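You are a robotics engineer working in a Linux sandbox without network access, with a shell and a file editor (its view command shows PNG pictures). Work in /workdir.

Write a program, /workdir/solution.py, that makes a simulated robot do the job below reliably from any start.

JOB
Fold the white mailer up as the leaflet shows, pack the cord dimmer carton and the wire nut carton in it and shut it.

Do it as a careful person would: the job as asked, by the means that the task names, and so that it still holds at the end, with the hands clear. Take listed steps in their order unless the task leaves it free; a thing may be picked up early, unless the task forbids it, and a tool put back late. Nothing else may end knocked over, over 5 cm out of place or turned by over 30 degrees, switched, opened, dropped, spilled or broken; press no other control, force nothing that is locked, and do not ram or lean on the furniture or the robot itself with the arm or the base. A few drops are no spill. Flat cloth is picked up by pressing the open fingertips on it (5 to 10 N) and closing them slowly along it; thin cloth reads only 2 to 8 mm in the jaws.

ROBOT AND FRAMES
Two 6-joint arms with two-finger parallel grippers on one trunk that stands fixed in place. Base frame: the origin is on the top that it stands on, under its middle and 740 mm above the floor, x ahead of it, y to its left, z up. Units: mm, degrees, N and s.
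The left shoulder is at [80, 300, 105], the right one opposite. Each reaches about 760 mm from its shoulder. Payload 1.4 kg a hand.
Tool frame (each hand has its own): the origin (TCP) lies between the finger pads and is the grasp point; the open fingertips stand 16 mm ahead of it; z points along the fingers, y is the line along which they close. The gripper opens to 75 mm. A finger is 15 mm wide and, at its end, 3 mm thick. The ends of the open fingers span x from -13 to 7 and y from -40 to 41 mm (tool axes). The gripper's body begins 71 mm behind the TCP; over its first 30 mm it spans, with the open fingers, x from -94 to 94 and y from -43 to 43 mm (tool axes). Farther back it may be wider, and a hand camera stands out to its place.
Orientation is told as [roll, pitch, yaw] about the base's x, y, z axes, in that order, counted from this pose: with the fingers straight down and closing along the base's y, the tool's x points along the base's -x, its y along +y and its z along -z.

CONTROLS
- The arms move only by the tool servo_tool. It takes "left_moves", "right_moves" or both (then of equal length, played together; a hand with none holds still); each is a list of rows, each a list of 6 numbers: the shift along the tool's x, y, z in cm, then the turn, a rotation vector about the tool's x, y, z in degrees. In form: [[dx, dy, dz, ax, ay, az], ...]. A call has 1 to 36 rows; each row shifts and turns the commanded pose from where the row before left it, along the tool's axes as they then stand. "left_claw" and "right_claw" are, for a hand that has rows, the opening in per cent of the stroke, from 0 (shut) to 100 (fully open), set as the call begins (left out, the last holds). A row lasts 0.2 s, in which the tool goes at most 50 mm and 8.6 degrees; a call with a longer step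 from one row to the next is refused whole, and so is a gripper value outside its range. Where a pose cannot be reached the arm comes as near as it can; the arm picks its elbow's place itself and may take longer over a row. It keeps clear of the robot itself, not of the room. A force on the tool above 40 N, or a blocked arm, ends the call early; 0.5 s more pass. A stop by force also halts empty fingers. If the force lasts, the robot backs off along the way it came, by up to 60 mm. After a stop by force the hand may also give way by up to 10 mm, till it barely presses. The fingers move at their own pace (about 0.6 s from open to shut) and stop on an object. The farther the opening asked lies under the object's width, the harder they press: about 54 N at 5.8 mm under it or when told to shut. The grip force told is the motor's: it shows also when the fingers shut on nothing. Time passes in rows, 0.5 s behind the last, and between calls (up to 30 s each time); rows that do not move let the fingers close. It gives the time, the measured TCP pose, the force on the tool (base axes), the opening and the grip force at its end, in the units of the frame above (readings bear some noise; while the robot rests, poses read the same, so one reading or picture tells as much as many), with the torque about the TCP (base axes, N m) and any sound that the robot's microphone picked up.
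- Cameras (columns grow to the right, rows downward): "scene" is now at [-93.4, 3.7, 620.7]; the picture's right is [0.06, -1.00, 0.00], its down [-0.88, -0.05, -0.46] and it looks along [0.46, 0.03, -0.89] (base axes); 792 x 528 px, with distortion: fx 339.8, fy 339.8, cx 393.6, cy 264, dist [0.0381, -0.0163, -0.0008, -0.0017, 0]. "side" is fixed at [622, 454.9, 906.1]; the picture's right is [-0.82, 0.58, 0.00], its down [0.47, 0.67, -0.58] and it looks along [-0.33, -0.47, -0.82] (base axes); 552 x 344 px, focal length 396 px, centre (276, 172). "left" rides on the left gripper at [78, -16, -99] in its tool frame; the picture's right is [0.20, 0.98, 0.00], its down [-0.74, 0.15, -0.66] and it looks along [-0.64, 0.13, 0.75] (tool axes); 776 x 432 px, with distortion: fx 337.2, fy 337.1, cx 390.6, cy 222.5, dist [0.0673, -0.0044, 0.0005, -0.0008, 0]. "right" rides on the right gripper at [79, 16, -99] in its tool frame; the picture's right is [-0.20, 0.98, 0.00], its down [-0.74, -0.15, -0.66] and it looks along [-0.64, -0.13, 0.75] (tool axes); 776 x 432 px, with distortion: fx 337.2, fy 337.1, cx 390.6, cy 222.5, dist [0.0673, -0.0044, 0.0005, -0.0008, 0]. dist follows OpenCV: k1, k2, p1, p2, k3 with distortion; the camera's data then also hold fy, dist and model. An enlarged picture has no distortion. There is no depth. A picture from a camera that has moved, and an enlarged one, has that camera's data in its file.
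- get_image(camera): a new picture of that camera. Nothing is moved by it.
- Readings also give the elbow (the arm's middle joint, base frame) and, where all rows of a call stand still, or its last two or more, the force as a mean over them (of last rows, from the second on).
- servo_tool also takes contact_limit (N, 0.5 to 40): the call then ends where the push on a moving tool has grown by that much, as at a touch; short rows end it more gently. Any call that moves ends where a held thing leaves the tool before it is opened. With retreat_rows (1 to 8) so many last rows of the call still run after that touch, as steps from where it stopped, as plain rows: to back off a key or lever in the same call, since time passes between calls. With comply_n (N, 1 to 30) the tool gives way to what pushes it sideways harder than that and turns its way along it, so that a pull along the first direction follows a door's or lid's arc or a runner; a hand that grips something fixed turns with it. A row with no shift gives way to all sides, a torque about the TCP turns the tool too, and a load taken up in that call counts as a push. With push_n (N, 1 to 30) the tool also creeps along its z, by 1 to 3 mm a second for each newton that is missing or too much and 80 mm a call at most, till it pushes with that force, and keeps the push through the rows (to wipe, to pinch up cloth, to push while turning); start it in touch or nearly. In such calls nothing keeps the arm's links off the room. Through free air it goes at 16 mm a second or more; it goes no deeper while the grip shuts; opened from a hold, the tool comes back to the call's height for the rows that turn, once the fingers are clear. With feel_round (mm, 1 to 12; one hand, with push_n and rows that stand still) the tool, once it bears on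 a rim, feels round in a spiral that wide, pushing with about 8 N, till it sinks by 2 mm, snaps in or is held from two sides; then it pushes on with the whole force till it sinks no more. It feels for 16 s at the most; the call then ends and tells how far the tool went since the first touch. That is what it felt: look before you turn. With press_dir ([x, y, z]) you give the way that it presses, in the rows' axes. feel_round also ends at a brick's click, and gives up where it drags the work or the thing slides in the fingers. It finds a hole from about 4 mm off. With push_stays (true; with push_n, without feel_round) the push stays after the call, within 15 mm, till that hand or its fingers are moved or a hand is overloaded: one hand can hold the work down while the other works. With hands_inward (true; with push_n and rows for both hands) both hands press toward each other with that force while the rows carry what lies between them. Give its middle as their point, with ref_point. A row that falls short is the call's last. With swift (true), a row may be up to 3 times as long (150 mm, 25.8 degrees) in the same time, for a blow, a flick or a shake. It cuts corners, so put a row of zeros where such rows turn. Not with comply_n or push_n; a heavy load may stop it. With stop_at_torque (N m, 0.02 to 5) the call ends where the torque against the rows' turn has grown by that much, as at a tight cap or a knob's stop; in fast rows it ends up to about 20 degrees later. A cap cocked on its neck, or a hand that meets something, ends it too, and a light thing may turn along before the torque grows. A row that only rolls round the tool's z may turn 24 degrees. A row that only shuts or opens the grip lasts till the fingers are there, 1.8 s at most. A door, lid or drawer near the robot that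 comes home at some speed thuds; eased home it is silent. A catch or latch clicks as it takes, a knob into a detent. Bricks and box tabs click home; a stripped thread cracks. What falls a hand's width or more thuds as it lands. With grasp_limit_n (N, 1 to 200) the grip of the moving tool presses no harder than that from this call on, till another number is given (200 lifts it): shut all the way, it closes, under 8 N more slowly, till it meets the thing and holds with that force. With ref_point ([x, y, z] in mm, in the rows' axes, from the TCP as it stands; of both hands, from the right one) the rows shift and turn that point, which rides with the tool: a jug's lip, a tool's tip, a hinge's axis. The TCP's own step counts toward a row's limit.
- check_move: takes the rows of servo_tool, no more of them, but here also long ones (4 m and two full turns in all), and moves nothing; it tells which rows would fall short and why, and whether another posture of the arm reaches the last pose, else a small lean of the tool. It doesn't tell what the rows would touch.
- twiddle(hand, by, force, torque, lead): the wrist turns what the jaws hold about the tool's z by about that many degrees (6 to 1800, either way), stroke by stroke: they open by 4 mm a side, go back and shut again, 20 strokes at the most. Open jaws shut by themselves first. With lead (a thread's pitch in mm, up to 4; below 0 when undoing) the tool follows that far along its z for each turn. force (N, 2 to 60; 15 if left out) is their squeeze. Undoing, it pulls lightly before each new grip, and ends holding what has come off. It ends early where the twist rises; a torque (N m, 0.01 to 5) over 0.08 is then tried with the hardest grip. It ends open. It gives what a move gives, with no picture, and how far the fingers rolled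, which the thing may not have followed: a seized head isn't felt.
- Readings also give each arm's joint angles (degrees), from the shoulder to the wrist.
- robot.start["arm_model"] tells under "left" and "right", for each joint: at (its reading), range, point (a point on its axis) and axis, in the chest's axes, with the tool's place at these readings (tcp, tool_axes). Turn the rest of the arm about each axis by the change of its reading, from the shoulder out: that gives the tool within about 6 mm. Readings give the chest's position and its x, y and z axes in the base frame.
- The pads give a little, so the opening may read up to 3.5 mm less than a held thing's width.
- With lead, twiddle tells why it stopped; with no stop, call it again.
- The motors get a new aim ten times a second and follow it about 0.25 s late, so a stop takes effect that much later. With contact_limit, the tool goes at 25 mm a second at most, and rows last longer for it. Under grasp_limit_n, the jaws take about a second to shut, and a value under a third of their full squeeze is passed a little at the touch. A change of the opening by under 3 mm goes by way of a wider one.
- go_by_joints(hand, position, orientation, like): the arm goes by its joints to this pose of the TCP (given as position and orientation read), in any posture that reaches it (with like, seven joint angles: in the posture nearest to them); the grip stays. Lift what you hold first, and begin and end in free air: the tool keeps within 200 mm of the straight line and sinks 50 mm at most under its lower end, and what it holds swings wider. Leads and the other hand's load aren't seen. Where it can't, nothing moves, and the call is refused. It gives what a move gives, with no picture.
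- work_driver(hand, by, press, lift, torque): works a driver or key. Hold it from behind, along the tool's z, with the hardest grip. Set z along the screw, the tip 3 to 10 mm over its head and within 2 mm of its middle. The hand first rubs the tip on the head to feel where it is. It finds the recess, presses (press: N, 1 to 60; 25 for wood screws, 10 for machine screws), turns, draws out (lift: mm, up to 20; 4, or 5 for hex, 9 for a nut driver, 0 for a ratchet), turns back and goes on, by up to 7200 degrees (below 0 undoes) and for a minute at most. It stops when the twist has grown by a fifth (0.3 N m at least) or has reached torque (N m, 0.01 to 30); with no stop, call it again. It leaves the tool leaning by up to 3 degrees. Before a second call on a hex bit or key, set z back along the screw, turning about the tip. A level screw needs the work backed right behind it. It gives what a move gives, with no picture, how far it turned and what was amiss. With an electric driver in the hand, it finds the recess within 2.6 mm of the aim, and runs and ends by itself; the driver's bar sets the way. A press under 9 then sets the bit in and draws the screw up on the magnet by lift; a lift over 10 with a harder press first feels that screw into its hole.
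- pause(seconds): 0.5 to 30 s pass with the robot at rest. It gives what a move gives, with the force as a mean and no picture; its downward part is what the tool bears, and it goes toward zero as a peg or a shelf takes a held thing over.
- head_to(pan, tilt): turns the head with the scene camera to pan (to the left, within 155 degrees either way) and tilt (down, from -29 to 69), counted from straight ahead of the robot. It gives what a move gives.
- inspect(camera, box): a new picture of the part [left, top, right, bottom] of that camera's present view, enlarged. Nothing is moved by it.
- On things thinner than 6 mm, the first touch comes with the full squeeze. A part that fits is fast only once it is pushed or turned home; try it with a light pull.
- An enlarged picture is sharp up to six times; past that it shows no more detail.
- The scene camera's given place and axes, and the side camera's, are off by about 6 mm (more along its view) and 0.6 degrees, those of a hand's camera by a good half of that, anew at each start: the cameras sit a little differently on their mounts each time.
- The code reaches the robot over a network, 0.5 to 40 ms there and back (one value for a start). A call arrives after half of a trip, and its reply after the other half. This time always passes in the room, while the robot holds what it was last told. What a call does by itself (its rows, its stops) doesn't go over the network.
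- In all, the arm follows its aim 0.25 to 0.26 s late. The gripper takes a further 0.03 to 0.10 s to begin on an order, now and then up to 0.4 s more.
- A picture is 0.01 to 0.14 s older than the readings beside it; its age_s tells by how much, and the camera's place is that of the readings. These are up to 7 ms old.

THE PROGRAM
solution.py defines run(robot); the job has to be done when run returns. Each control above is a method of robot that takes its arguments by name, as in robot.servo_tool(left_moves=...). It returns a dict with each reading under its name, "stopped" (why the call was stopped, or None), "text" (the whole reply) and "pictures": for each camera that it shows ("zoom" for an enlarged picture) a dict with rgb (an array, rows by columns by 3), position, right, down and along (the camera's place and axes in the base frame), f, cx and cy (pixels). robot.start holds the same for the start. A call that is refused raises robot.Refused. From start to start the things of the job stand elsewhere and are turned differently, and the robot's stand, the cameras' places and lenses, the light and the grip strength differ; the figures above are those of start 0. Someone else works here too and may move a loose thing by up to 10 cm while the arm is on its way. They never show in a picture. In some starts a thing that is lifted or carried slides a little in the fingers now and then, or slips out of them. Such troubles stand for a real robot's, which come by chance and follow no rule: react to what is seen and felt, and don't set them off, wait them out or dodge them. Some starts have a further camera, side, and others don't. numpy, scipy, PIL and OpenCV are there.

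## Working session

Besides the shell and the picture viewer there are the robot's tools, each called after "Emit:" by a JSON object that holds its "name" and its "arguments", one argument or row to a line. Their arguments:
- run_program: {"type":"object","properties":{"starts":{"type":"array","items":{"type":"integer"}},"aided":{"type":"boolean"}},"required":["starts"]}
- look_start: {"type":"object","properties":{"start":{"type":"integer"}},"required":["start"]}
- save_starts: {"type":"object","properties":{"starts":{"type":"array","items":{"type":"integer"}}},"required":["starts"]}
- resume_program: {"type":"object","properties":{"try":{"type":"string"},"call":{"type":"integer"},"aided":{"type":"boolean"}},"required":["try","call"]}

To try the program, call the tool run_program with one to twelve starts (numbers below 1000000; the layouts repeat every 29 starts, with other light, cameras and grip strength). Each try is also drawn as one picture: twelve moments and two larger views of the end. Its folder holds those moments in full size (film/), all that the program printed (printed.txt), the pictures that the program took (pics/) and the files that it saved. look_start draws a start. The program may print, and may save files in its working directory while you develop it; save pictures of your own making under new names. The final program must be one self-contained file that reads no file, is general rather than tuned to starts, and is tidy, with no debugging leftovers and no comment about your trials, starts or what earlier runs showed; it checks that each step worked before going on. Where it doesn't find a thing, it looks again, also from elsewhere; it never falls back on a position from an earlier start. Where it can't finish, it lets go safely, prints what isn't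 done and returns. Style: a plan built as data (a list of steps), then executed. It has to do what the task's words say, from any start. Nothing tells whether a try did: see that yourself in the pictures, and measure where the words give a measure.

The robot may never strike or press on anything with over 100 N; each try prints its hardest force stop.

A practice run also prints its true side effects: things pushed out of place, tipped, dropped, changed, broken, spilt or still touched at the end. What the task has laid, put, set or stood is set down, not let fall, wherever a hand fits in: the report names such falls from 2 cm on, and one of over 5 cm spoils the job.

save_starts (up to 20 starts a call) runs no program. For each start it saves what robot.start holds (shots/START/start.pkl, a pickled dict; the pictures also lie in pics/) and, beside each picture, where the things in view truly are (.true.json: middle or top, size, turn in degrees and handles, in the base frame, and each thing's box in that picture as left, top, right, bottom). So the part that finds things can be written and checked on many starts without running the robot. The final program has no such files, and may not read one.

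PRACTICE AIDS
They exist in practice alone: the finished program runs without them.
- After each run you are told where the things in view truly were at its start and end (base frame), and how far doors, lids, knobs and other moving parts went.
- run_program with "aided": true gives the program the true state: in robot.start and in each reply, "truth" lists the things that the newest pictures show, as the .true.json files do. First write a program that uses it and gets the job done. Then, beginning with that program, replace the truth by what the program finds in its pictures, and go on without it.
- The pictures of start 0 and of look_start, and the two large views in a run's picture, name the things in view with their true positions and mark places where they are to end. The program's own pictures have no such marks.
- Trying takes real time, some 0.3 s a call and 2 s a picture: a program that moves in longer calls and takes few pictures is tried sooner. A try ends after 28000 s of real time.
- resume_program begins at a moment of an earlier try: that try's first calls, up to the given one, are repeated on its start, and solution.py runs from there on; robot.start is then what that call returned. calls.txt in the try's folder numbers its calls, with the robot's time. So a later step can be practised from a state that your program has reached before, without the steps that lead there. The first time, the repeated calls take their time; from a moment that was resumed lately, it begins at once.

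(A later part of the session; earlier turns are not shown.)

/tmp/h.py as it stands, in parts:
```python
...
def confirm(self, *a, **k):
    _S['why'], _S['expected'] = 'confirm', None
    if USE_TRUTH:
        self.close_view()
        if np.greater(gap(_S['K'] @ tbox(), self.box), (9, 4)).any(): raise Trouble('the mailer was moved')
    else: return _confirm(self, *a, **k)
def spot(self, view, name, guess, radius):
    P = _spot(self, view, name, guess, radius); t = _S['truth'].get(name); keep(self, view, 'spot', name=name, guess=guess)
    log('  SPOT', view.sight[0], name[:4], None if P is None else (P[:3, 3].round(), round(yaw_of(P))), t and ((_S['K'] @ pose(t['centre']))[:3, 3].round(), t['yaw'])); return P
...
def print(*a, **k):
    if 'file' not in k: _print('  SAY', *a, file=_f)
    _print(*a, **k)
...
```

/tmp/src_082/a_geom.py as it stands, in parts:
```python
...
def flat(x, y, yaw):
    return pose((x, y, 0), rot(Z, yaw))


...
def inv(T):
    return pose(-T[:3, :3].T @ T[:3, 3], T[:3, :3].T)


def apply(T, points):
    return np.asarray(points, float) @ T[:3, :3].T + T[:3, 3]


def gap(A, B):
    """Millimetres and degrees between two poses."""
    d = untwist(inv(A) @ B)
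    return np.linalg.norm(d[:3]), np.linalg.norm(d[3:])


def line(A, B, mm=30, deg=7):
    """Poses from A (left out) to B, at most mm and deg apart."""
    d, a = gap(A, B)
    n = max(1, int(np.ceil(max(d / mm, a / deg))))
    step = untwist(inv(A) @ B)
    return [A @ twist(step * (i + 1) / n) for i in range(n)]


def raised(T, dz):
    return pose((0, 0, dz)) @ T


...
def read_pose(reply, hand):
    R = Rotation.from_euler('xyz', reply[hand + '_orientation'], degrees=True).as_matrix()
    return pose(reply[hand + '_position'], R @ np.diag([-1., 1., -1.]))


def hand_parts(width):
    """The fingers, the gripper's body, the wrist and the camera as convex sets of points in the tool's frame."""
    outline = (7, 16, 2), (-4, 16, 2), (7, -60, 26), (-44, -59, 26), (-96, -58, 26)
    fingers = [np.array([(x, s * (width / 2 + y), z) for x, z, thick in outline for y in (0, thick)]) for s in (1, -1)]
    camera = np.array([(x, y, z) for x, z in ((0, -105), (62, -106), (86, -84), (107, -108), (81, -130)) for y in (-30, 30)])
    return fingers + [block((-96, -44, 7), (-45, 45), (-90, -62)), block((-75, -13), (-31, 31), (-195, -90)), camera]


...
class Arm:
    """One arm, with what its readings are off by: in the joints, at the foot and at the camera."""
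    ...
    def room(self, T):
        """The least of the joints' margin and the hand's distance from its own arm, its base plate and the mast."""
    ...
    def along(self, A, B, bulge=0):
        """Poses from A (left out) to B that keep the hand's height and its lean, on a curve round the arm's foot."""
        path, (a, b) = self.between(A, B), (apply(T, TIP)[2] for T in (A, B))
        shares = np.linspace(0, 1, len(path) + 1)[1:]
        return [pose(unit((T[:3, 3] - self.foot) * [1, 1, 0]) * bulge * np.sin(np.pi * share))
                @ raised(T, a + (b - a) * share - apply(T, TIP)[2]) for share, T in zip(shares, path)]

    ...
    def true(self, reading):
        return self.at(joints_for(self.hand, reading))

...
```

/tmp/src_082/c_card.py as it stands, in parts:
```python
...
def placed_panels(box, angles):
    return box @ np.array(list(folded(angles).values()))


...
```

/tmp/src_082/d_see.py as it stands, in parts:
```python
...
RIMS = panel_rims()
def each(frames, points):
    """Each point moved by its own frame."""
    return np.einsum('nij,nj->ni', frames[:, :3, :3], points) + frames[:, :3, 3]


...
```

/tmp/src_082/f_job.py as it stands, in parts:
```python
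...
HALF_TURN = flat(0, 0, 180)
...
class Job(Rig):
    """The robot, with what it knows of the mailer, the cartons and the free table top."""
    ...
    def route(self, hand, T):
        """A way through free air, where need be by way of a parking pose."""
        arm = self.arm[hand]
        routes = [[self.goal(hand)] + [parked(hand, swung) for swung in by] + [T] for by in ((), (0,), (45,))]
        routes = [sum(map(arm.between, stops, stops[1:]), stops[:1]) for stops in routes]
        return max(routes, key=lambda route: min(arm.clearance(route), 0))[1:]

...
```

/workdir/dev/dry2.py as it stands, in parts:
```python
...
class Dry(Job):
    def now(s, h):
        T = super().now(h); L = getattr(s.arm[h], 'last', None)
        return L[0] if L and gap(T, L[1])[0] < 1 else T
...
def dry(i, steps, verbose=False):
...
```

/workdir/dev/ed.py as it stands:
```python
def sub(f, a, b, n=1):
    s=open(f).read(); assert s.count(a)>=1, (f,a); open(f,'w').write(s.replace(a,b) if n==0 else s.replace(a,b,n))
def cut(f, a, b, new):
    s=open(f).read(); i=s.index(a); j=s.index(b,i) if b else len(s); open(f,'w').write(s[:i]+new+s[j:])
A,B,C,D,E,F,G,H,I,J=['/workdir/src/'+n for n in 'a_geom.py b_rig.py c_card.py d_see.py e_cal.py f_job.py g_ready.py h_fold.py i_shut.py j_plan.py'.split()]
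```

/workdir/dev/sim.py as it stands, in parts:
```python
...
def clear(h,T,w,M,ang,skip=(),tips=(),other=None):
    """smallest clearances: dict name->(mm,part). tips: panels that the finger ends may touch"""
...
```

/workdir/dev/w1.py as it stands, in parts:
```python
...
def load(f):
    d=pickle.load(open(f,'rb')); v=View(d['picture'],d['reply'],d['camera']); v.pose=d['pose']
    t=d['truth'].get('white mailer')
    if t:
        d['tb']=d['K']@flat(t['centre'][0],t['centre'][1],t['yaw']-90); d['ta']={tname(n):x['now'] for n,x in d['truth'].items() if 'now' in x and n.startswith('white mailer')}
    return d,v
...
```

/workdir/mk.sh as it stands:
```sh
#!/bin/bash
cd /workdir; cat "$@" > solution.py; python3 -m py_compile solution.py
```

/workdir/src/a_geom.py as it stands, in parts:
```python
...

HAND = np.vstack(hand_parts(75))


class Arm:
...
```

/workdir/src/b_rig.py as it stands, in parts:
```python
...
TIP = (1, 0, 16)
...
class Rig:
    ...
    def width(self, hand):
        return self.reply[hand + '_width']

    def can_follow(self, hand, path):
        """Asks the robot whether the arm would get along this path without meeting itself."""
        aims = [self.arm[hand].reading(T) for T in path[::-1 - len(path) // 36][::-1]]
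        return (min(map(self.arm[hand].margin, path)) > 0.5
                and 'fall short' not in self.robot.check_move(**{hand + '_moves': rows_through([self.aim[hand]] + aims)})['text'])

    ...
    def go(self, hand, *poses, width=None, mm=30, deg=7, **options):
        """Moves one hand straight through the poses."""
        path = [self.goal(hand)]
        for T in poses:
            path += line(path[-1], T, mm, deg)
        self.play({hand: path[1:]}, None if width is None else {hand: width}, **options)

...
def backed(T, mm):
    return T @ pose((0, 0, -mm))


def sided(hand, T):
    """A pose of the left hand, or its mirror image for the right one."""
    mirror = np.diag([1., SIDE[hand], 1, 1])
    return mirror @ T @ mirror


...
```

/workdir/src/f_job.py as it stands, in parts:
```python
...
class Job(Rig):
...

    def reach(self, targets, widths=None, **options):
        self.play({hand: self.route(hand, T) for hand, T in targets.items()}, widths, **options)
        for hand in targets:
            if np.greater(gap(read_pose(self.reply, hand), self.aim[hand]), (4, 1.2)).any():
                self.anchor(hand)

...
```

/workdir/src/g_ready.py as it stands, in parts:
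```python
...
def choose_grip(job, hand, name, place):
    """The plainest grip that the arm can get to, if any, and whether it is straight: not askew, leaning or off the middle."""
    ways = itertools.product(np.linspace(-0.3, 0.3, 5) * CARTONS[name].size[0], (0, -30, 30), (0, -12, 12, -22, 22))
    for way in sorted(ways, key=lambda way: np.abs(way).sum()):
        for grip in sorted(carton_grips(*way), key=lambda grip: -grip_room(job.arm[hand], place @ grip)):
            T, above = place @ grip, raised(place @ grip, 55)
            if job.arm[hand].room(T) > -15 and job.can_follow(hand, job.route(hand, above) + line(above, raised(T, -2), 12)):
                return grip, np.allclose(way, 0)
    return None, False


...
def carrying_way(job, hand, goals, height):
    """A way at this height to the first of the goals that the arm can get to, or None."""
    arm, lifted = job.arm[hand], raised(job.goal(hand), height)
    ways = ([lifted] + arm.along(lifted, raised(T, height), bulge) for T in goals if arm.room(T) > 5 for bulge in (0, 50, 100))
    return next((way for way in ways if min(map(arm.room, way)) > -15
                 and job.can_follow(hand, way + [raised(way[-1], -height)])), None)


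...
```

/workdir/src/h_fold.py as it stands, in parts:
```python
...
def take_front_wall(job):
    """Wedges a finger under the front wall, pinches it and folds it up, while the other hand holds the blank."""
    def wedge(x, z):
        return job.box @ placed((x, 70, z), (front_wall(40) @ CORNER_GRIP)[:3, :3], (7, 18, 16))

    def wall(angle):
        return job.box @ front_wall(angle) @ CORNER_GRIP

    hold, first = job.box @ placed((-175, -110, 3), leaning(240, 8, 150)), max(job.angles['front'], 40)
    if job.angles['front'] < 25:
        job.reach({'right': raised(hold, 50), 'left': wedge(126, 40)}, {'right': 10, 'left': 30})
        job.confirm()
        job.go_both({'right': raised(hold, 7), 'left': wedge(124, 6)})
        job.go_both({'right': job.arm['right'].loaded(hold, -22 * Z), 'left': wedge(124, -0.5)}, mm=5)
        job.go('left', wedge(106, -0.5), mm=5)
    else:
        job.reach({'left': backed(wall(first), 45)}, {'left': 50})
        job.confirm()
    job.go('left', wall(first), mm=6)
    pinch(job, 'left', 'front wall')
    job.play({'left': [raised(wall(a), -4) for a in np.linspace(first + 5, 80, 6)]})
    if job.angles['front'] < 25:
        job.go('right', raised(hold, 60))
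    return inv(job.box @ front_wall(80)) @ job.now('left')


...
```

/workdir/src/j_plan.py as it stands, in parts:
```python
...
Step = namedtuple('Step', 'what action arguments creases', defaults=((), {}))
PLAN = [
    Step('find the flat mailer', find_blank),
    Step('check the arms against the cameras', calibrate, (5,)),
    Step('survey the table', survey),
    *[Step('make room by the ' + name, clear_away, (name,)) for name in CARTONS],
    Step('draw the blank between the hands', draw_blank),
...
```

```bash
cd /workdir && cat > dev/sw.py <<'E'
exec(open('/workdir/dev/L.py').read())
K,E,sc,si,bl,st=pickle.load(open('runs/088_start222/views/state_18.pkl','rb'))
arm=Arm('right'); arm.errors=E['right']; box=flat(268.6,-1.4,178.3); place=flat(158,-291,178)
fs=sorted(glob.glob('runs/088_start222/views/*spot.pkl'))
for f in fs[-6:]:
    v=pickle.load(open(f,'rb')); print(f[-12:],v['step'],v['reply']['t'],v['reply']['right_position'],v['reply']['right_orientation'])
E
python3 dev/sw.py; grep -n "59[0-9]\.[0-9] s" runs/088_start222/calls.txt; ls runs/088_start222/film; sed -n '/STEP 18 /,/STEP 19 /p' runs/088_start222/log.txt | cut -c1-170 | sed -n 41,75p
```

```text
041_spot.pkl pack the wire nut carton 576.0 [250.0, -326.9, 73.7] [0.0, 1.1, 0.6]
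044_spot.pkl pack the wire nut carton 580.7 [264.5, -295.2, 163.0] [-25.9, -14.5, 63.6]
045_spot.pkl pack the wire nut carton 586.5 [182.2, -287.8, 74.5] [0.3, 23.2, 2.9]
046_spot.pkl pack the wire nut carton 601.6 [249.1, -231.9, 74.3] [0.6, 0.2, 88.7]
053_spot.pkl pack the wire nut carton 631.8 [263.5, -296.2, 160.9] [-26.1, -14.2, 64.0]
054_spot.pkl pack the wire nut carton 636.6 [242.8, -246.8, 74.9] [0.5, 0.1, 88.4]
331:331 592.1 s servo_tool
332:332 592.1 s check_move
333:333 595.8 s servo_tool
334:334 597.0 s servo_tool
335:335 598.3 s servo_tool
336:336 599.2 s servo_tool
00_0s.png
01_31s.png
02_63s.png
03_88s.png
04_128s.png
05_193s.png
06_254s.png
07_361s.png
08_503s.png
09_613s.png
10_704s.png
11_823s.png
 624.2 pinch(job, hand, 'front wall')         l [ 54 -24  35] lag[ 1  1 -2] F1 w2.2 M(218 93 2 -185 t0) 
   MOVED cord dimmer carton [214.0, 89.0, 12.0] [262.0, -2.0, 12.0] -89.0 0
 626.5 job.play({hand: [K @ grip for K in pat l [ 0 66 34] lag[ 3 -1 -1] F4 w2.1 M(266 3 2 -180 t0) 
 627.6 release(job, hand, 32, 60)             l [ 52 -23  33] lag[ 2  0 -2] F1 w32.1 M(266 3 2 -180 t0) 
 628.5 release(job, hand, 32, 60)             l [ 56 -21  90] lag[ 3  2 -5] F1 w32.1 M(266 3 2 -180 t0) 
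 630.0 job.go(hand, job.goal(hand) @ pose((as l [  54 -152   94] lag[ 1  0 -1] F1 w32.1 M(266 3 2 -180 t0) 
 631.8 job.park()                             l [   2 -297  148] lag[ 0  2 -2] F1 w32.1 M(266 3 2 -180 t0) 
  LOOK cpu1.3 box(268.9 0.2 179.6) err(0.7 0.4 0.2) lebaea=86/89
  SPOT scene wire (array([ 244., -250.,    0.]), -92) (array([ 245., -250.,    9.]), -91.0)
 634.8 job.grip(hand, 75)                     r [ -2 301 149] lag[ 1  0 -1] F1 w74.9 M(266 3 2 -180 t0) 
 636.6 job.reach({hand: raised(place @ grip,  r [ 23 251  61] lag[0 0 1] F1 w74.9 M(266 3 2 -180 t0) 
  SPOT right wire (array([ 245., -250.,    0.]), -92) (array([ 245., -250.,    9.]), -91.0)
 638.0 job.go(hand, raised(place @ grip, 35), r [ 21 251  27] lag[0 0 0] F0 w74.9 M(266 3 2 -180 t0) 
 639.4 self.go(hand, T, strict=True, contact_ r [ 22 251   6] lag[0 0 1] F1 w74.9 M(266 3 2 -180 t0) 
 642.4 job.grip(hand, 0, 22)                  r [ 22 250   5] lag[1 0 0] F1 w46.9 M(266 3 2 -180 t0) 
   MOVED wire nut carton [243.0, -248.0, 9.0] [252.0, -246.0, 33.0] -90.0 0
 643.3 job.play({hand: way}, strict=True)     r [ 12 249  30] lag[ 0 -1  0] F1 w46.9 M(266 3 2 -180 t0) 
   MOVED wire nut carton [252.0, -246.0, 33.0] [264.0, 3.0, 57.0] -90.0 0
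 647.4 job.go(hand, beside, over, raised(insi r [ 1  0 52] lag[-1  0  2] F1 w46.9 M(266 3 2 -180 t0) 
   MOVED wire nut carton [264.0, 3.0, 57.0] [264.0, 3.0, 32.0] -90.0 0
 648.9 self.go(hand, T, strict=True, contact_ r [ 2  0 27] lag[0 0 2] F1 w46.9 M(266 3 2 -180 t0) 
 650.2 job.grip(hand, job.width(hand) + 6)    r [ 2  0 26] lag[0 0 1] F1 w52.9 M(266 3 2 -180 t0) 
 653.2 job.go(hand, raised(inside, 45 - heigh r [ 13 250  86] lag[ 1  0 -1] F2 w52.9 M(266 3 2 -180 t0) 
 654.9 job.park()                             r [ -3 300 149] lag[ 0  0 -1] F0 w52.9 M(266 3 2 -180 t0) 
  LOOK cpu2.3 box(269.0 0.2 179.6) err(0.5 0.4 0.2) lebaea=86/89
STEP 19 crease the wings of the lid t=654.9
```

```bash
cd /workdir && cat > dev/sw.py <<'E'
exec(open('/workdir/dev/L.py').read())
K,E,sc,si,bl,st=pickle.load(open('runs/088_start222/views/state_18.pkl','rb'))
arm=Arm('right'); arm.errors=E['right']; box=flat(268.6,-1.4,178.3); place=flat(158,-291,178)
ang=st['angles']; panel_,pts,out,h=RIMS; card=each(placed_panels(box,ang)[panel_],pts)
def dense(w):
    o=[]
    for P in hand_parts(w):
        for a in P:
            for b in P: o+=[a+(b-a)*t for t in np.linspace(0,1,6)]
    return np.unique(np.round(o),axis=0)
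H=dense(48)
v=pickle.load(open('runs/088_start222/views/045_spot.pkl','rb')); T0=raised(arm.true(read_pose(v['reply'],'right')),-55)
grip=inv(place)@T0
for yaw in (90,60,120,30,150,0):
  for Kk in (np.eye(4),HALF_TURN):
    G=box@HALF_TURN@sided('right',flat(-12,235,yaw))@Kk@grip
    if arm.room(G)>5:
      way=arm.along(raised(T0,16),raised(G,16))
      print(yaw,apply(G,TIP).round(),[round(cdist(apply(T,H),card).min()) for T in way])
E
python3 dev/sw.py
```

```text
90 [ 249. -216.    5.] [97, 83, 71, 63, 58, 53, 44, 32, 22, 14, 13, 2]
90 [ 250. -256.    5.] [121, 129, 134, 135, 133, 129, 126, 126, 117, 105, 96, 92]
60 [ 239. -219.    5.] [99, 88, 81, 78, 79, 78, 72, 64, 53, 49, 52, 44, 32, 21, 11, 2]
60 [ 260. -253.    5.] [119, 124, 125, 121, 114, 110, 110, 94]
120 [ 259. -218.    5.] [93, 74, 56, 41, 26, 17, 1, 2]
120 [ 240. -254.    5.] [121, 130, 136, 140, 140, 138, 131, 125, 122, 122, 113, 103, 96, 93, 95, 102]
30 [ 232. -226.    5.] [101, 93, 89, 89, 94, 91, 86, 85, 78, 76, 78, 78, 69, 61, 54, 49, 49, 54, 59, 62]
30 [ 267. -246.    5.] [112, 107, 95, 81]
150 [ 267. -226.    5.] [85, 58, 32, 8]
0 [ 270. -236.    5.] [95, 75, 54]
```

```bash
cd /workdir && python3 - <<'E'
exec(open('dev/ed.py').read())
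sub(H,"""        job.go('left', wedge(106, -0.5), mm=5)
    else:
        job.reach({'left': backed(wall(first), 45)}, {'left': 50})
        job.confirm()
    job.go('left', wall(first), mm=6)
""","""        for z in (-0.5, 2, 4):  # the fingertip has to go higher if it catches on the table's edge
            job.go('left', wedge(124, z), wedge(106, z), mm=5)
            job.go('left', wall(first), mm=6)
            if gap(job.now('left'), wall(first))[0] < 14:
                break
    else:
        job.reach({'left': backed(wall(first), 45)}, {'left': 50})
        job.confirm()
        job.go('left', wall(first), mm=6)
""")
sub(A,"HAND = np.vstack(hand_parts(75))\n","HAND = np.vstack(hand_parts(75))\nHAND_HULLS = [ConvexHull(part).equations for part in hand_parts(75)]\n")
sub(F,'''    def reach(self, targets''','''    def clears_box(self, path):
        """Whether an open hand on this path keeps clear of the parts of the mailer that stand up."""
        points = each(placed_panels(self.box, self.angles)[RIMS[0]], RIMS[1])
        points = np.insert(points[points[:, 2] > 10], 3, 1, axis=1).T
        return all(((planes @ inv(T) @ points).max(0) > 8).all() for T in path for planes in HAND_HULLS)

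    def reach(self, targets''')
sub(G,"""            if job.arm[hand].room(T) > -15 and job.can_follow(hand, job.route(hand, above) + line(above, raised(T, -2), 12)):
""","""            down = line(above, raised(T, -2), 12)
            if job.arm[hand].room(T) > -15 and job.clears_box(down) and job.can_follow(hand, job.route(hand, above) + down):
""")
sub(G,"""    return next((way for way in ways if min(map(arm.room, way)) > -15
""","""    return next((way for way in ways if min(map(arm.room, way)) > -15 and job.clears_box(way[1:])
""")
sub(G,"""    job.grip(hand, 75)
    job.go(hand, raised(goal, 55))""","""    job.grip(hand, job.width(hand) + 14)
    job.go(hand, raised(goal, 55))""")
E
cat > dev/stop.py <<'E'
STOP_AFTER = 8
E
./mk.sh src/*.py dev/h.py dev/stop.py; grep -n " 20[01]\.[0-9] s" runs/088_start220/calls.txt; sed -n 80,100p dev/dry2.py; cat dev/dry3.py | head -40
```

```text
130:130 201.2 s servo_tool
131:131 201.2 s inspect
    else:
        for i in sys.argv[1:]: dry(int(i), PLAN[:6] + ([Step('x', lambda j: (setattr(j, 'box', j.home), print('   edge', j.table_edge)))] + [s for s in PLAN if s.action is pack]))
import sys; sys.argv=['x']; src=open('/workdir/dev/dry2.py').read().split("if __name__")[0]; exec(src)
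def late(home, off, first=17, edge=400):
    start = pickle.load(open('/workdir/shots/0/start.pkl', 'rb')); f = Fake(start); job = Dry(f); f.step='x'
    job.table_edge=edge; job.home=flat(home,0,180); job.box=flat(home+off[0],off[1],180+off[2]); job.park()
    job.C={'cord dimmer carton':flat(200,330,90),'wire nut carton':flat(200,-310,90)}
    for s in PLAN[:first]: dict.update(job.angles,{c:a for c,(a,_) in s.creases.items()})
    for step in PLAN[first:]:
        f.step=step.what
        try: perform(job, step)
        except Exception as e: print('   FAILED', step.what, repr(e)); break
    return f
if __name__=='__main__':
  for home in (255,285):
    for off in ((0,0,0),(-38,0,0),(21 if home<270 else 38,0,0),(0,38,0),(0,-38,0),(0,0,11.5),(0,0,-11.5),(-25,25,-11),(20,-25,11),(0,90,0),(0,-90,15),(-70,0,0),(60,0,-20)):
        print(home,off); late(home,off)
```

```bash
cd /workdir && cat > dev/dry4.py <<'E'
import sys; L_=sys.argv[1:]; sys.argv=['x']; exec(open('/workdir/dev/dry2.py').read().split("if __name__")[0])
def fold(j):
    j.box=j.home
    for s in PLAN[:17]: dict.update(j.angles,{c:a for c,(a,_) in s.creases.items()})
_cb=Job.clears_box; N=Counter()
def cb(s,p):
    r=_cb(s,p); N[r]+=1; return r
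Job.clears_box=cb
for i in L_:
    N.clear(); dry(int(i), PLAN[:5]+[Step('x',fold)]+[s for s in PLAN if s.action is pack]); print('   clears',dict(N))
E
nproc; (for g in "0 1 2 4 5 6 7" "8 9 10 11 12 13 14" "15 16 17 18 19 20 21" "22 23 24 25 26 27 28"; do OMP_NUM_THREADS=1 python3 dev/dry4.py $g > "/tmp/d4_${g%% *}.txt" 2>&1 & done; wait); cat /tmp/d4_{0,8,15,22}.txt | grep -vE "put|margin" | cut -c1-150 | paste - - | cut -c1-170
```

```text
2
layout 0 [172.   8.] 11 [array([195., 359.]), array([ 300., -334.])]	   clears {True: 4}
layout 1 [296.   7.] 5 [array([250., 429.]), array([ 250., -322.])]	   clears {True: 6}
layout 2 [205. 102.] 30 [array([257., 592.]), array([ 238., -100.])]	   clears {True: 6}
layout 4 [190. 166.] 11 [array([276., 486.]), array([ 237., -121.])]	   clears {True: 6}
layout 5 [183.  28.] -22 [array([253., 387.]), array([ 284., -208.])]	   clears {True: 6}
layout 6 [203. 211.] -25 [array([197., 614.]), array([231., -83.])]	   clears {True: 6}
layout 7 [182.  76.] 20 [array([128., 428.]), array([ 297., -189.])]	   clears {True: 14}
layout 8 [220. 127.] 28 [array([178., 535.]), array([ 188., -189.])]	   clears {True: 7}
layout 9 [219. 157.] -14 [array([123., 517.]), array([ 137., -177.])]	   clears {True: 6}
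layout 10 [248. 226.] 17 [array([ 95., 529.]), array([146., -73.])]	   clears {True: 6}
layout 11 [235. 112.] 16 [array([197., 456.]), array([ 151., -174.])]	   clears {True: 7}
layout 12 [211. 200.] -20 [array([249., 598.]), array([  15., -128.])]	   clears {True: 13}
layout 13 [189.  37.] 7 [array([259., 339.]), array([ 172., -449.])]	   clears {True: 6}
layout 14 [244. 172.] 16 [array([138., 615.]), array([  94., -107.])]	   clears {True: 6}
layout 15 [185. 115.] 7 [array([249., 452.]), array([ 162., -177.])]	   clears {True: 6}
layout 16 [266. 175.] 15 [array([130., 449.]), array([ 192., -209.])]	   clears {True: 9}
layout 17 [250.  75.] -20 [array([162., 519.]), array([  70., -132.])]	   clears {True: 7}
layout 18 [217. 197.] 13 [array([206., 557.]), array([ 123., -123.])]	   clears {True: 6}
layout 19 [148.  27.] 18 [array([155., 464.]), array([ 250., -235.])]	   clears {True: 6}
layout 20 [236. 218.] 27 [array([ 53., 573.]), array([241., -60.])]	   clears {True: 6}
layout 21 [253. 135.] -30 [array([122., 525.]), array([ 161., -159.])]	   clears {True: 6}
layout 22 [200. -68.] 21 [array([230., 364.]), array([ 180., -417.])]	   clears {True: 4}
layout 23 [194.  94.] 35 [array([275., 500.]), array([ 189., -220.])]	   clears {True: 6}
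layout 24 [316.  48.] -23 [array([223., 492.]), array([ 204., -222.])]	   clears {True: 6}
layout 25 [176. 101.] -22 [array([262., 555.]), array([ 188., -155.])]	   clears {True: 6}
layout 26 [217. 127.] 15 [array([159., 532.]), array([ 200., -116.])]	   clears {True: 6}
layout 27 [267. 138.] -8 [array([170., 648.]), array([123., -71.])]	   clears {True: 7}
layout 28 [248. 207.] -32 [array([266., 563.]), array([136., -90.])]	   clears {True: 6}
```

Emit:
{"name": "resume_program", "arguments": {
  "try": "088_start220",
  "call": 131,
  "aided": true
}}

```text
start 220: the program ran to its end; ended at 271 s after 31 calls; force stops 3, the hardest at 46 N; side effects: none; picture: runs/089_start220/film.png
truly, at the start (base frame, mm): white mailer middle [250.0, 75.0, 2.0], turned 70.0 degrees; cord dimmer carton middle [162.0, 519.0, 9.0], turned -173.0 degrees; white mailer inside top [246.0, 76.0, 3.0], turned 70.0 degrees; wire nut carton middle [70.0, -132.0, 9.0], turned -11.0 degrees; white mailer right inner wall middle [314.0, 253.0, 2.0], turned to -0.0 degrees (shut 90.0, open 0.0); white mailer right wall top middle [302.0, 221.0, 2.0], turned to -0.0 degrees (shut 90.0, open 0.0); white mailer right front ear middle [363.0, 149.0, 2.0], turned to -0.0 degrees (shut 90.0, open 0.0); white mailer right outer wall middle [291.0, 188.0, 2.0], turned to -0.0 degrees (shut 90.0, open 0.0); white mailer right back ear middle [210.0, 204.0, 2.0], turned to 0.0 degrees (shut 90.0, open 0.0); white mailer front wall middle [328.0, 47.0, 2.0], turned to 0.0 degrees (shut 90.0, open 0.0); white mailer left front ear middle [290.0, -54.0, 2.0], turned to -0.0 degrees (shut 90.0, open 0.0); white mailer right lid wing middle [129.0, 225.0, 2.0], turned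 to 0.0 degrees (shut 90.0, open 0.0); white mailer left inner wall middle [186.0, -103.0, 2.0], turned to -0.0 degrees (shut 90.0, open 0.0); white mailer back wall middle [172.0, 103.0, 2.0], turned to -0.0 degrees (shut 90.0, open 0.0); white mailer left wall top middle [198.0, -71.0, 2.0], turned to -0.0 degrees (shut 90.0, open 0.0); white mailer left outer wall middle [209.0, -38.0, 2.0], turned to -0.0 degrees (shut 90.0, open 0.0)
truly, at the end (base frame, mm): white mailer middle [321.0, -16.0, 2.0], turned 89.0 degrees; cord dimmer carton middle [162.0, 519.0, 9.0], turned -173.0 degrees; white mailer inside top [317.0, -16.0, 3.0], turned 89.0 degrees; wire nut carton middle [209.0, -308.0, 9.0], turned 90.0 degrees; white mailer left inner wall middle [319.0, -205.0, 3.0], turned to 0.1 degrees (shut 90.0, open 0.0); white mailer left lid wing middle [230.0, -115.0, 108.0], turned to 1.3 degrees (shut 90.0, open 0.0); white mailer right inner wall middle [323.0, 173.0, 2.0], turned to 0.4 degrees (shut 90.0, open 0.0); white mailer left wall top middle [319.0, -171.0, 2.0], turned to 0.9 degrees (shut 90.0, open 0.0); white mailer right lid wing middle [231.0, 85.0, 107.0], turned to 0.1 degrees (shut 90.0, open 0.0); white mailer left back ear middle [258.0, -123.0, 30.0], turned to 0.1 degrees (shut 90.0, open 0.0); white mailer right wall top middle [323.0, 139.0, 2.0], turned to -0.5 degrees (shut 90.0, open 0.0); white mailer left outer wall middle [320.0, -136.0, 2.0], turned to 0.4 degrees (shut 90.0, open 0.0); white mailer right back ear middle [260.0, 92.0, 30.0], turned to 0.1 degrees (shut 90.0, open 0.0); white mailer left front ear middle [382.0, -124.0, 30.0], turned to 0.2 degrees (shut 90.0, open 0.0); white mailer right outer wall middle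 [322.0, 104.0, 2.0], turned to 0.6 degrees (shut 90.0, open 0.0); white mailer right front ear middle [384.0, 91.0, 30.0], turned to 0.0 degrees (shut 90.0, open 0.0)
truly, parts that move: white mailer right inner wall turns from 90 (shut) to 0 (open) degrees: -0 at the start, -0 to 0.8 on the way, 0.4 at the end; white mailer right wall top turns from 90 (shut) to 0 (open) degrees: -0 at the start, -0.7 to -0 on the way, -0.5 at the end; white mailer right front ear turns from 90 (shut) to 0 (open) degrees: -0 at the start, -0 to -0 on the way, 0 at the end; white mailer right outer wall turns from 90 (shut) to 0 (open) degrees: -0 at the start, -3.8 to 0.8 on the way, 0.6 at the end; white mailer right back ear turns from 90 (shut) to 0 (open) degrees: 0 at the start, 0 to 0.3 on the way, 0.1 at the end; white mailer front wall turns from 90 (shut) to 0 (open) degrees: 0 at the start, -23.1 to 120 on the way, 69.7 at the end; white mailer left front ear turns from 90 (shut) to 0 (open) degrees: -0 at the start, -0 to 0.2 on the way, 0.2 at the end; white mailer right lid wing turns from 90 (shut) to 0 (open) degrees: 0 at the start, 0 to 0.1 on the way, 0.1 at the end
Stopped: dev stop.
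Not done: turn the box round; stand the front wall upright; fold the left back ear in; fold the left front ear in; fold the right back ear in; fold the right front ear in; roll the left side wall in; roll the right side wall in; pack the cord dimmer carton; pack the wire nut carton; crease the wings of the lid; fold the left wing square; fold the right wing square; fold the flap; shut the lid; press the lid home.
```

```bash
cd /workdir; cut -c1-170 runs/089_start220/log.txt | head -16; sed -n '/STEP 5 /,/STEP 6 /p' runs/088_start2{15,16,19}/log.txt | cut -c1-190 | head -0; for d in runs/088_start*; do echo "$(basename $d) $(sed -n '/STEP 5 /,/STEP 6 /p' $d/log.txt | grep steer | grep -oE 'F[0-9]+' | tr -d F | paste - - | tr '\t\n' '/ ') $(sed -n '/STEP 5 /,/STEP 6 /p' $d/log.txt | grep LOOK | grep -oE 'box\([^)]*\)' | tr '\n' ' ')"; done
```

```text
restored /workdir/runs/088_start220/views/key_08.pkl
STEP 8 raise the front wall and the back wall t=201.2
 203.9 job.reach({'right': raised(hold, 50),  l [119  64  55] lag[ 2  0 -1] F1 w30.4 r [-176 -112   54] lag[-1 -2  1] F1 w10.6 M(294 4 2 25 t0) fr=7
 205.8 job.go_both({'right': raised(hold, 7), l [116  66  22] lag[1 1 1] F0 w30.4 r [-176 -112   11] lag[-1 -2  1] F1 w10.6 M(294 4 2 25 t0) 
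 207.1 job.go_both({'right': job.arm['right'] l [116  65  15] lag[1 1 0] F1 w30.4 r [-179 -117    2] lag[-5  7  7] F27 w10.4 M(294 4 2 25 t0) 
 208.6 job.go('left', wedge(124, z), wedge(10 l [106  61  12] lag[ 9 -4 -3] F6 w30.6 M(294 4 2 25 t0) 
 209.9 job.go('left', wall(first), mm=6)      l [102  60  13] lag[ 24  -6 -11] F12 w31.0 M(294 4 2 25 t0) 
 212.8 job.go('left', wedge(124, z), wedge(10 l [106  65  16] lag[ 9  0 -2] F12 w30.6 M(294 4 2 25 t0) 
 214.2 job.go('left', wall(first), mm=6)      l [102  65  15] lag[24 -1 -9] F21 w30.7 M(294 4 2 25 t0) 
 217.1 job.go('left', wedge(124, z), wedge(10 l [99 65 18] lag[ 2  0 -1] F2 w30.6 M(294 4 2 25 t0) 
 218.4 job.go('left', wall(first), mm=6)      l [84 65 19] lag[ 5 -1 -5] F2 w30.6 M(293 5 6 25 t3) 
 219.7 pinch(job, 'left', 'front wall')       l [80 65 26] lag[ 1 -1  2] F6 w2.6 M(292 5 2 25 t0) fr=38
 221.4 job.play({'left': [raised(wall(a), -4) l [56 66 39] lag[-1  0  7] F23 w2.6 M(292 5 2 25 t0) fr=77
 222.5 job.go('right', raised(hold, 60))      r [-176 -111   61] lag[-1 -1 -2] F1 w10.6 M(292 5 2 25 t0) 
 224.7 job.play({'left': [carrying(K, 0, 80)  l [106   5  40] lag[-6  2  1] F3 w2.6 M(323 -6 2 -3 t0) 
 228.6 job.travel({'right': raised(hold, 60)} r [-94 -65  63] lag[ 0 -1  0] F2 w0.0 M(323 -7 2 -3 t0) 
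088_start210 16/14 9/7 7/5 9/6 7/7 7/8 8/8 13/9 11/8 10/7 10/5  box(171.2 76.6 19.8) box(263.7 9.7 24.9) box(276.6 -1.0 30.4) 
088_start212 16/10 15/7 16/7 21/8 20/8 19/7 19/7 15/7 14/3 13/7 16/8  box(214.0 156.6 -14.6) box(261.7 11.4 21.1) box(270.6 3.8 26.8) 
088_start213 19/10 23/12 17/13 13/15 13/13 17/12 18/14 13/11 12/15  box(243.7 228.3 17.6) box(275.6 12.0 27.7) 
088_start214 19/7 18/4 16/5 15/7 14/6 14/6 16/13 17/8 16/7 12/8  box(234.0 113.9 16.8) box(265.6 10.9 24.8) box(275.4 0.2 29.3) 
088_start215 13/10 15/9 15/9 17/9 20/10 20/10 18/10 19/10 17/8 16/9 16/7 11/8  box(207.4 202.9 -19.6) box(259.1 13.6 21.2) box(270.6 1.9 27.7) 
088_start216 10/10 11/7 11/6 10/7 10/12 10/10 15/13 13/7 12/8 9/7  box(186.6 37.0 6.5) box(266.8 -0.6 24.7) box(273.8 -1.0 28.4) 
088_start217 19/11 16/11 15/12 14/10 12/9 14/9 13/10 14/10  box(238.8 177.5 17.4) box(274.8 11.1 27.7) 
088_start218 15/7 11/7 11/8 11/8 10/6 13/7 14/6 18/13 18/9 14/10 15/10  box(175.0 112.9 6.5) box(269.1 9.9 26.1) box(275.8 1.4 29.8) 
088_start219 25/9 31/10 32/6 31/8 30/7 29/8 28/7 23/14 19/14 12/11 14/10  box(266.4 172.1 14.7) box(271.6 13.2 27.9) box(274.8 0.5 29.9) 
088_start220 20/22 24/20 23/20 36/21 21/2  box(237.7 76.0 -19.2) box(283.2 5.5 25.3) box(283.1 5.5 25.3) 
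088_start221 17/8 13/10 15/10 14/10 15/12 14/11 21/13 16/14 16/12 15/10  box(209.1 195.9 13.5) box(269.6 14.5 25.9) box(276.2 0.3 29.8) 
088_start222 6/8 6/7 5/6 6/5 6/5 5/5 10/11 10/5 9/6 8/8  box(151.6 25.7 17.0) box(254.9 5.4 27.7) box(276.5 -0.3 29.3) 
```

```bash
cd /workdir && ./mk.sh src/*.py dev/h.py && rm -rf bak/src_090 && cp -r src bak/src_090 && df -h . | tail -1
```

```text
/dev/vda        252G   14G   69G  17% /
```

Emit:
{"name": "run_program", "arguments": {
  "starts": [223,224,225,226,227,228,229,230,231,232,233,234],
  "aided": true
}}

```text
start 223: the program ran to its end; ended at 763 s after 417 calls; force stops 0; side effects: none; picture: runs/090_start223/film.png
truly, at the start (base frame, mm): white mailer middle [236.0, 218.0, 2.0], turned 117.0 degrees; cord dimmer carton middle [53.0, 573.0, 9.0], turned 159.0 degrees; white mailer inside top [232.0, 216.0, 3.0], turned 117.0 degrees; wire nut carton middle [241.0, -60.0, 9.0], turned 50.0 degrees; white mailer front wall middle [309.0, 255.0, 2.0], turned to 0.0 degrees (shut 90.0, open 0.0); white mailer left front ear middle [357.0, 159.0, 2.0], turned to -0.0 degrees (shut 90.0, open 0.0); white mailer right front ear middle [260.0, 351.0, 2.0], turned to -0.0 degrees (shut 90.0, open 0.0); white mailer left outer wall middle [290.0, 111.0, 2.0], turned to -0.0 degrees (shut 90.0, open 0.0); white mailer right outer wall middle [182.0, 325.0, 2.0], turned to -0.0 degrees (shut 90.0, open 0.0); white mailer left wall top middle [305.0, 80.0, 2.0], turned to -0.0 degrees (shut 90.0, open 0.0); white mailer right wall top middle [166.0, 357.0, 2.0], turned to -0.0 degrees (shut 90.0, open 0.0); white mailer left inner wall middle [321.0, 50.0, 2.0], turned to -0.0 degrees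 (shut 90.0, open 0.0); white mailer right inner wall middle [151.0, 387.0, 2.0], turned to -0.0 degrees (shut 90.0, open 0.0); white mailer back wall middle [161.0, 181.0, 2.0], turned to -0.0 degrees (shut 90.0, open 0.0); white mailer left back ear middle [211.0, 86.0, 2.0], turned to 0.0 degrees (shut 90.0, open 0.0); white mailer right back ear middle [114.0, 278.0, 2.0], turned to 0.0 degrees (shut 90.0, open 0.0)
truly, at the end (base frame, mm): white mailer middle [293.0, -6.0, 2.0], turned -89.0 degrees; cord dimmer carton middle [291.0, -7.0, 12.0], turned -89.0 degrees; white mailer inside top [297.0, -6.0, 3.0], turned -89.0 degrees; wire nut carton middle [290.0, -5.0, 30.0], turned 91.0 degrees; white mailer right wall top middle [294.0, -91.0, 64.0], turned to 94.8 degrees (shut 90.0, open 0.0); white mailer left wall top middle [292.0, 80.0, 64.0], turned to 91.2 degrees (shut 90.0, open 0.0); white mailer right outer wall middle [294.0, -94.0, 33.0], turned to 89.6 degrees (shut 90.0, open 0.0); white mailer right front ear middle [264.0, -91.0, 33.0], turned to 89.4 degrees (shut 90.0, open 0.0); white mailer left outer wall middle [292.0, 83.0, 33.0], turned to 89.6 degrees (shut 90.0, open 0.0); white mailer right inner wall middle [294.0, -87.0, 33.0], turned to 84.5 degrees (shut 90.0, open 0.0); white mailer left front ear middle [262.0, 79.0, 33.0], turned to 89.4 degrees (shut 90.0, open 0.0); white mailer right lid wing middle [295.0, -82.0, 39.0], turned to 90.3 degrees (shut 90.0, open 0.0); white mailer right back ear middle [322.0, -90.0, 31.0], turned to 89.5 degrees (shut 90.0, open 0.0); white mailer left inner wall middle [292.0, 76.0, 34.0], turned to 88.2 degrees (shut 90.0, open 0.0); white mailer left lid wing middle [294.0, 71.0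, 39.0], turned to 90.6 degrees (shut 90.0, open 0.0); white mailer left back ear middle [320.0, 80.0, 31.0], turned to 89.5 degrees (shut 90.0, open 0.0)
truly, parts that move: white mailer front wall turns from 90 (shut) to 0 (open) degrees: 0 at the start, -26.2 to 154.7 on the way, 87.2 at the end; white mailer left front ear turns from 90 (shut) to 0 (open) degrees: -0 at the start, -51.6 to 149.1 on the way, 89.4 at the end; white mailer right front ear turns from 90 (shut) to 0 (open) degrees: -0 at the start, -51.6 to 148.7 on the way, 89.4 at the end; white mailer left outer wall turns from 90 (shut) to 0 (open) degrees: -0 at the start, -2.1 to 90.4 on the way, 89.6 at the end; white mailer right outer wall turns from 90 (shut) to 0 (open) degrees: -0 at the start, -5 to 90.4 on the way, 89.6 at the end; white mailer left wall top turns from 90 (shut) to 0 (open) degrees: -0 at the start, -0.7 to 98.3 on the way, 91.2 at the end; white mailer right wall top turns from 90 (shut) to 0 (open) degrees: -0 at the start, -0.6 to 98.7 on the way, 94.8 at the end; white mailer left inner wall turns from 90 (shut) to 0 (open) degrees: -0 at the start, -0 to 110.7 on the way, 88.2 at the end
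make room by the wire nut carton: the wire nut carton is not in the fingers; trying again
The mailer is folded, packed and shut.

start 224: the program ran to its end; ended at 744 s after 412 calls; force stops 0; side effects: none; picture: runs/090_start224/film.png
truly, at the start (base frame, mm): white mailer middle [253.0, 135.0, 2.0], turned 60.0 degrees; cord dimmer carton middle [122.0, 525.0, 9.0], turned -145.0 degrees; white mailer inside top [250.0, 137.0, 3.0], turned 60.0 degrees; wire nut carton middle [161.0, -159.0, 9.0], turned 114.0 degrees; white mailer right inner wall middle [347.0, 299.0, 2.0], turned to -0.0 degrees (shut 90.0, open 0.0); white mailer right wall top middle [330.0, 269.0, 2.0], turned to -0.0 degrees (shut 90.0, open 0.0); white mailer right outer wall middle [313.0, 239.0, 2.0], turned to -0.0 degrees (shut 90.0, open 0.0); white mailer right front ear middle [378.0, 188.0, 2.0], turned to -0.0 degrees (shut 90.0, open 0.0); white mailer right back ear middle [236.0, 269.0, 2.0], turned to 0.0 degrees (shut 90.0, open 0.0); white mailer front wall middle [325.0, 94.0, 2.0], turned to 0.0 degrees (shut 90.0, open 0.0); white mailer right lid wing middle [161.0, 303.0, 2.0], turned to 0.0 degrees (shut 90.0, open 0.0); white mailer back wall middle [181.0, 176.0, 2.0], turned to -0.0 degrees (shut 90.0, open 0.0); white mailer lid middle [111.0, 217.0, 2.0], turned to -0.0 degrees (shut 90.0, open 0.0); white mailer left front ear middle [271.0, 1.0, 2.0], turned to -0.0 degrees (shut 90.0, open 0.0); white mailer left outer wall middle [194.0, 31.0, 2.0], turned to -0.0 degrees (shut 90.0, open 0.0); white mailer left back ear middle [129.0, 82.0, 2.0], turned to 0.0 degrees (shut 90.0, open 0.0)
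truly, at the end (base frame, mm): white mailer middle [292.0, 3.0, 2.0], turned -89.0 degrees; cord dimmer carton middle [290.0, 6.0, 12.0], turned 91.0 degrees; white mailer inside top [296.0, 3.0, 3.0], turned -89.0 degrees; wire nut carton middle [290.0, 5.0, 30.0], turned 91.0 degrees; white mailer left wall top middle [290.0, 88.0, 64.0], turned to 92.9 degrees (shut 90.0, open 0.0); white mailer right wall top middle [293.0, -82.0, 64.0], turned to 94.4 degrees (shut 90.0, open 0.0); white mailer left outer wall middle [290.0, 92.0, 33.0], turned to 89.6 degrees (shut 90.0, open 0.0); white mailer left front ear middle [260.0, 88.0, 33.0], turned to 89.4 degrees (shut 90.0, open 0.0); white mailer right outer wall middle [293.0, -85.0, 33.0], turned to 89.6 degrees (shut 90.0, open 0.0); white mailer right front ear middle [262.0, -82.0, 33.0], turned to 89.4 degrees (shut 90.0, open 0.0); white mailer left inner wall middle [291.0, 85.0, 34.0], turned to 86.4 degrees (shut 90.0, open 0.0); white mailer left lid wing middle [292.0, 80.0, 39.0], turned to 90.9 degrees (shut 90.0, open 0.0); white mailer left back ear middle [319.0, 89.0, 31.0], turned to 89.5 degrees (shut 90.0, open 0.0); white mailer right inner wall middle [293.0, -78.0, 33.0], turned to 84.9 degrees (shut 90.0, open 0.0); white mailer right lid wing middle [294.0, -74.0, 39.0], turned to 90.4 degrees (shut 90.0, open 0.0); white mailer right back ear middle [321.0, -82.0, 31.0], turned to 89.5 degrees (shut 90.0, open 0.0)
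truly, parts that move: white mailer right inner wall turns from 90 (shut) to 0 (open) degrees: -0 at the start, -0.2 to 111.9 on the way, 84.9 at the end; white mailer right wall top turns from 90 (shut) to 0 (open) degrees: -0 at the start, -0.7 to 98.3 on the way, 94.4 at the end; white mailer right outer wall turns from 90 (shut) to 0 (open) degrees: -0 at the start, -4.1 to 90.4 on the way, 89.6 at the end; white mailer right front ear turns from 90 (shut) to 0 (open) degrees: -0 at the start, -41.1 to 148.6 on the way, 89.4 at the end; white mailer right back ear turns from 90 (shut) to 0 (open) degrees: 0 at the start, 0 to 149.8 on the way, 89.5 at the end; white mailer front wall turns from 90 (shut) to 0 (open) degrees: 0 at the start, -23.9 to 151.8 on the way, 86.7 at the end; white mailer right lid wing turns from 90 (shut) to 0 (open) degrees: 0 at the start, -0.4 to 172 on the way, 90.4 at the end; white mailer back wall turns from 90 (shut) to 0 (open) degrees: -0 at the start, -0 to 138.1 on the way, 91.2 at the end
The mailer is folded, packed and shut.

start 225: the program ran to its end; ended at 776 s after 422 calls; force stops 1, the hardest at 40 N; side effects: none; picture: runs/090_start225/film.png
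truly, at the start (base frame, mm): white mailer middle [200.0, -68.0, 2.0], turned 111.0 degrees; cord dimmer carton middle [230.0, 364.0, 9.0], turned 42.0 degrees; white mailer inside top [197.0, -69.0, 3.0], turned 111.0 degrees; wire nut carton middle [180.0, -417.0, 9.0], turned -84.0 degrees; white mailer left inner wall middle [269.0, -244.0, 2.0], turned to -0.0 degrees (shut 90.0, open 0.0); white mailer right front ear middle [238.0, 62.0, 2.0], turned to -0.0 degrees (shut 90.0, open 0.0); white mailer left wall top middle [256.0, -212.0, 2.0], turned to -0.0 degrees (shut 90.0, open 0.0); white mailer left back ear middle [163.0, -198.0, 2.0], turned to 0.0 degrees (shut 90.0, open 0.0); white mailer left lid wing middle [83.0, -221.0, 2.0], turned to 0.0 degrees (shut 90.0, open 0.0); white mailer left outer wall middle [244.0, -180.0, 2.0], turned to -0.0 degrees (shut 90.0, open 0.0); white mailer right inner wall middle [132.0, 108.0, 2.0], turned to -0.0 degrees (shut 90.0, open 0.0); white mailer right wall top middle [145.0, 77.0, 2.0], turned to -0.0 degrees (shut 90.0, open 0.0); white mailer right outer wall middle [157.0, 44.0, 2.0], turned to -0.0 degrees (shut 90.0, open 0.0); white mailer front wall middle [278.0, -38.0, 2.0], turned to 0.0 degrees (shut 90.0, open 0.0); white mailer left front ear middle [315.0, -139.0, 2.0], turned to -0.0 degrees (shut 90.0, open 0.0); yellow t-shirt middle [50.0, 528.0, 35.0], its own corners (two of the hem, then the upper outer ends) [[77.0, 486.0, 1.0], [40.0, 526.0, 1.0], [77.0, 641.0, 1.0], [86.0, 558.0, 1.0]], the middle of its top edge [71.0, 560.0, 58.0], 16% lying open
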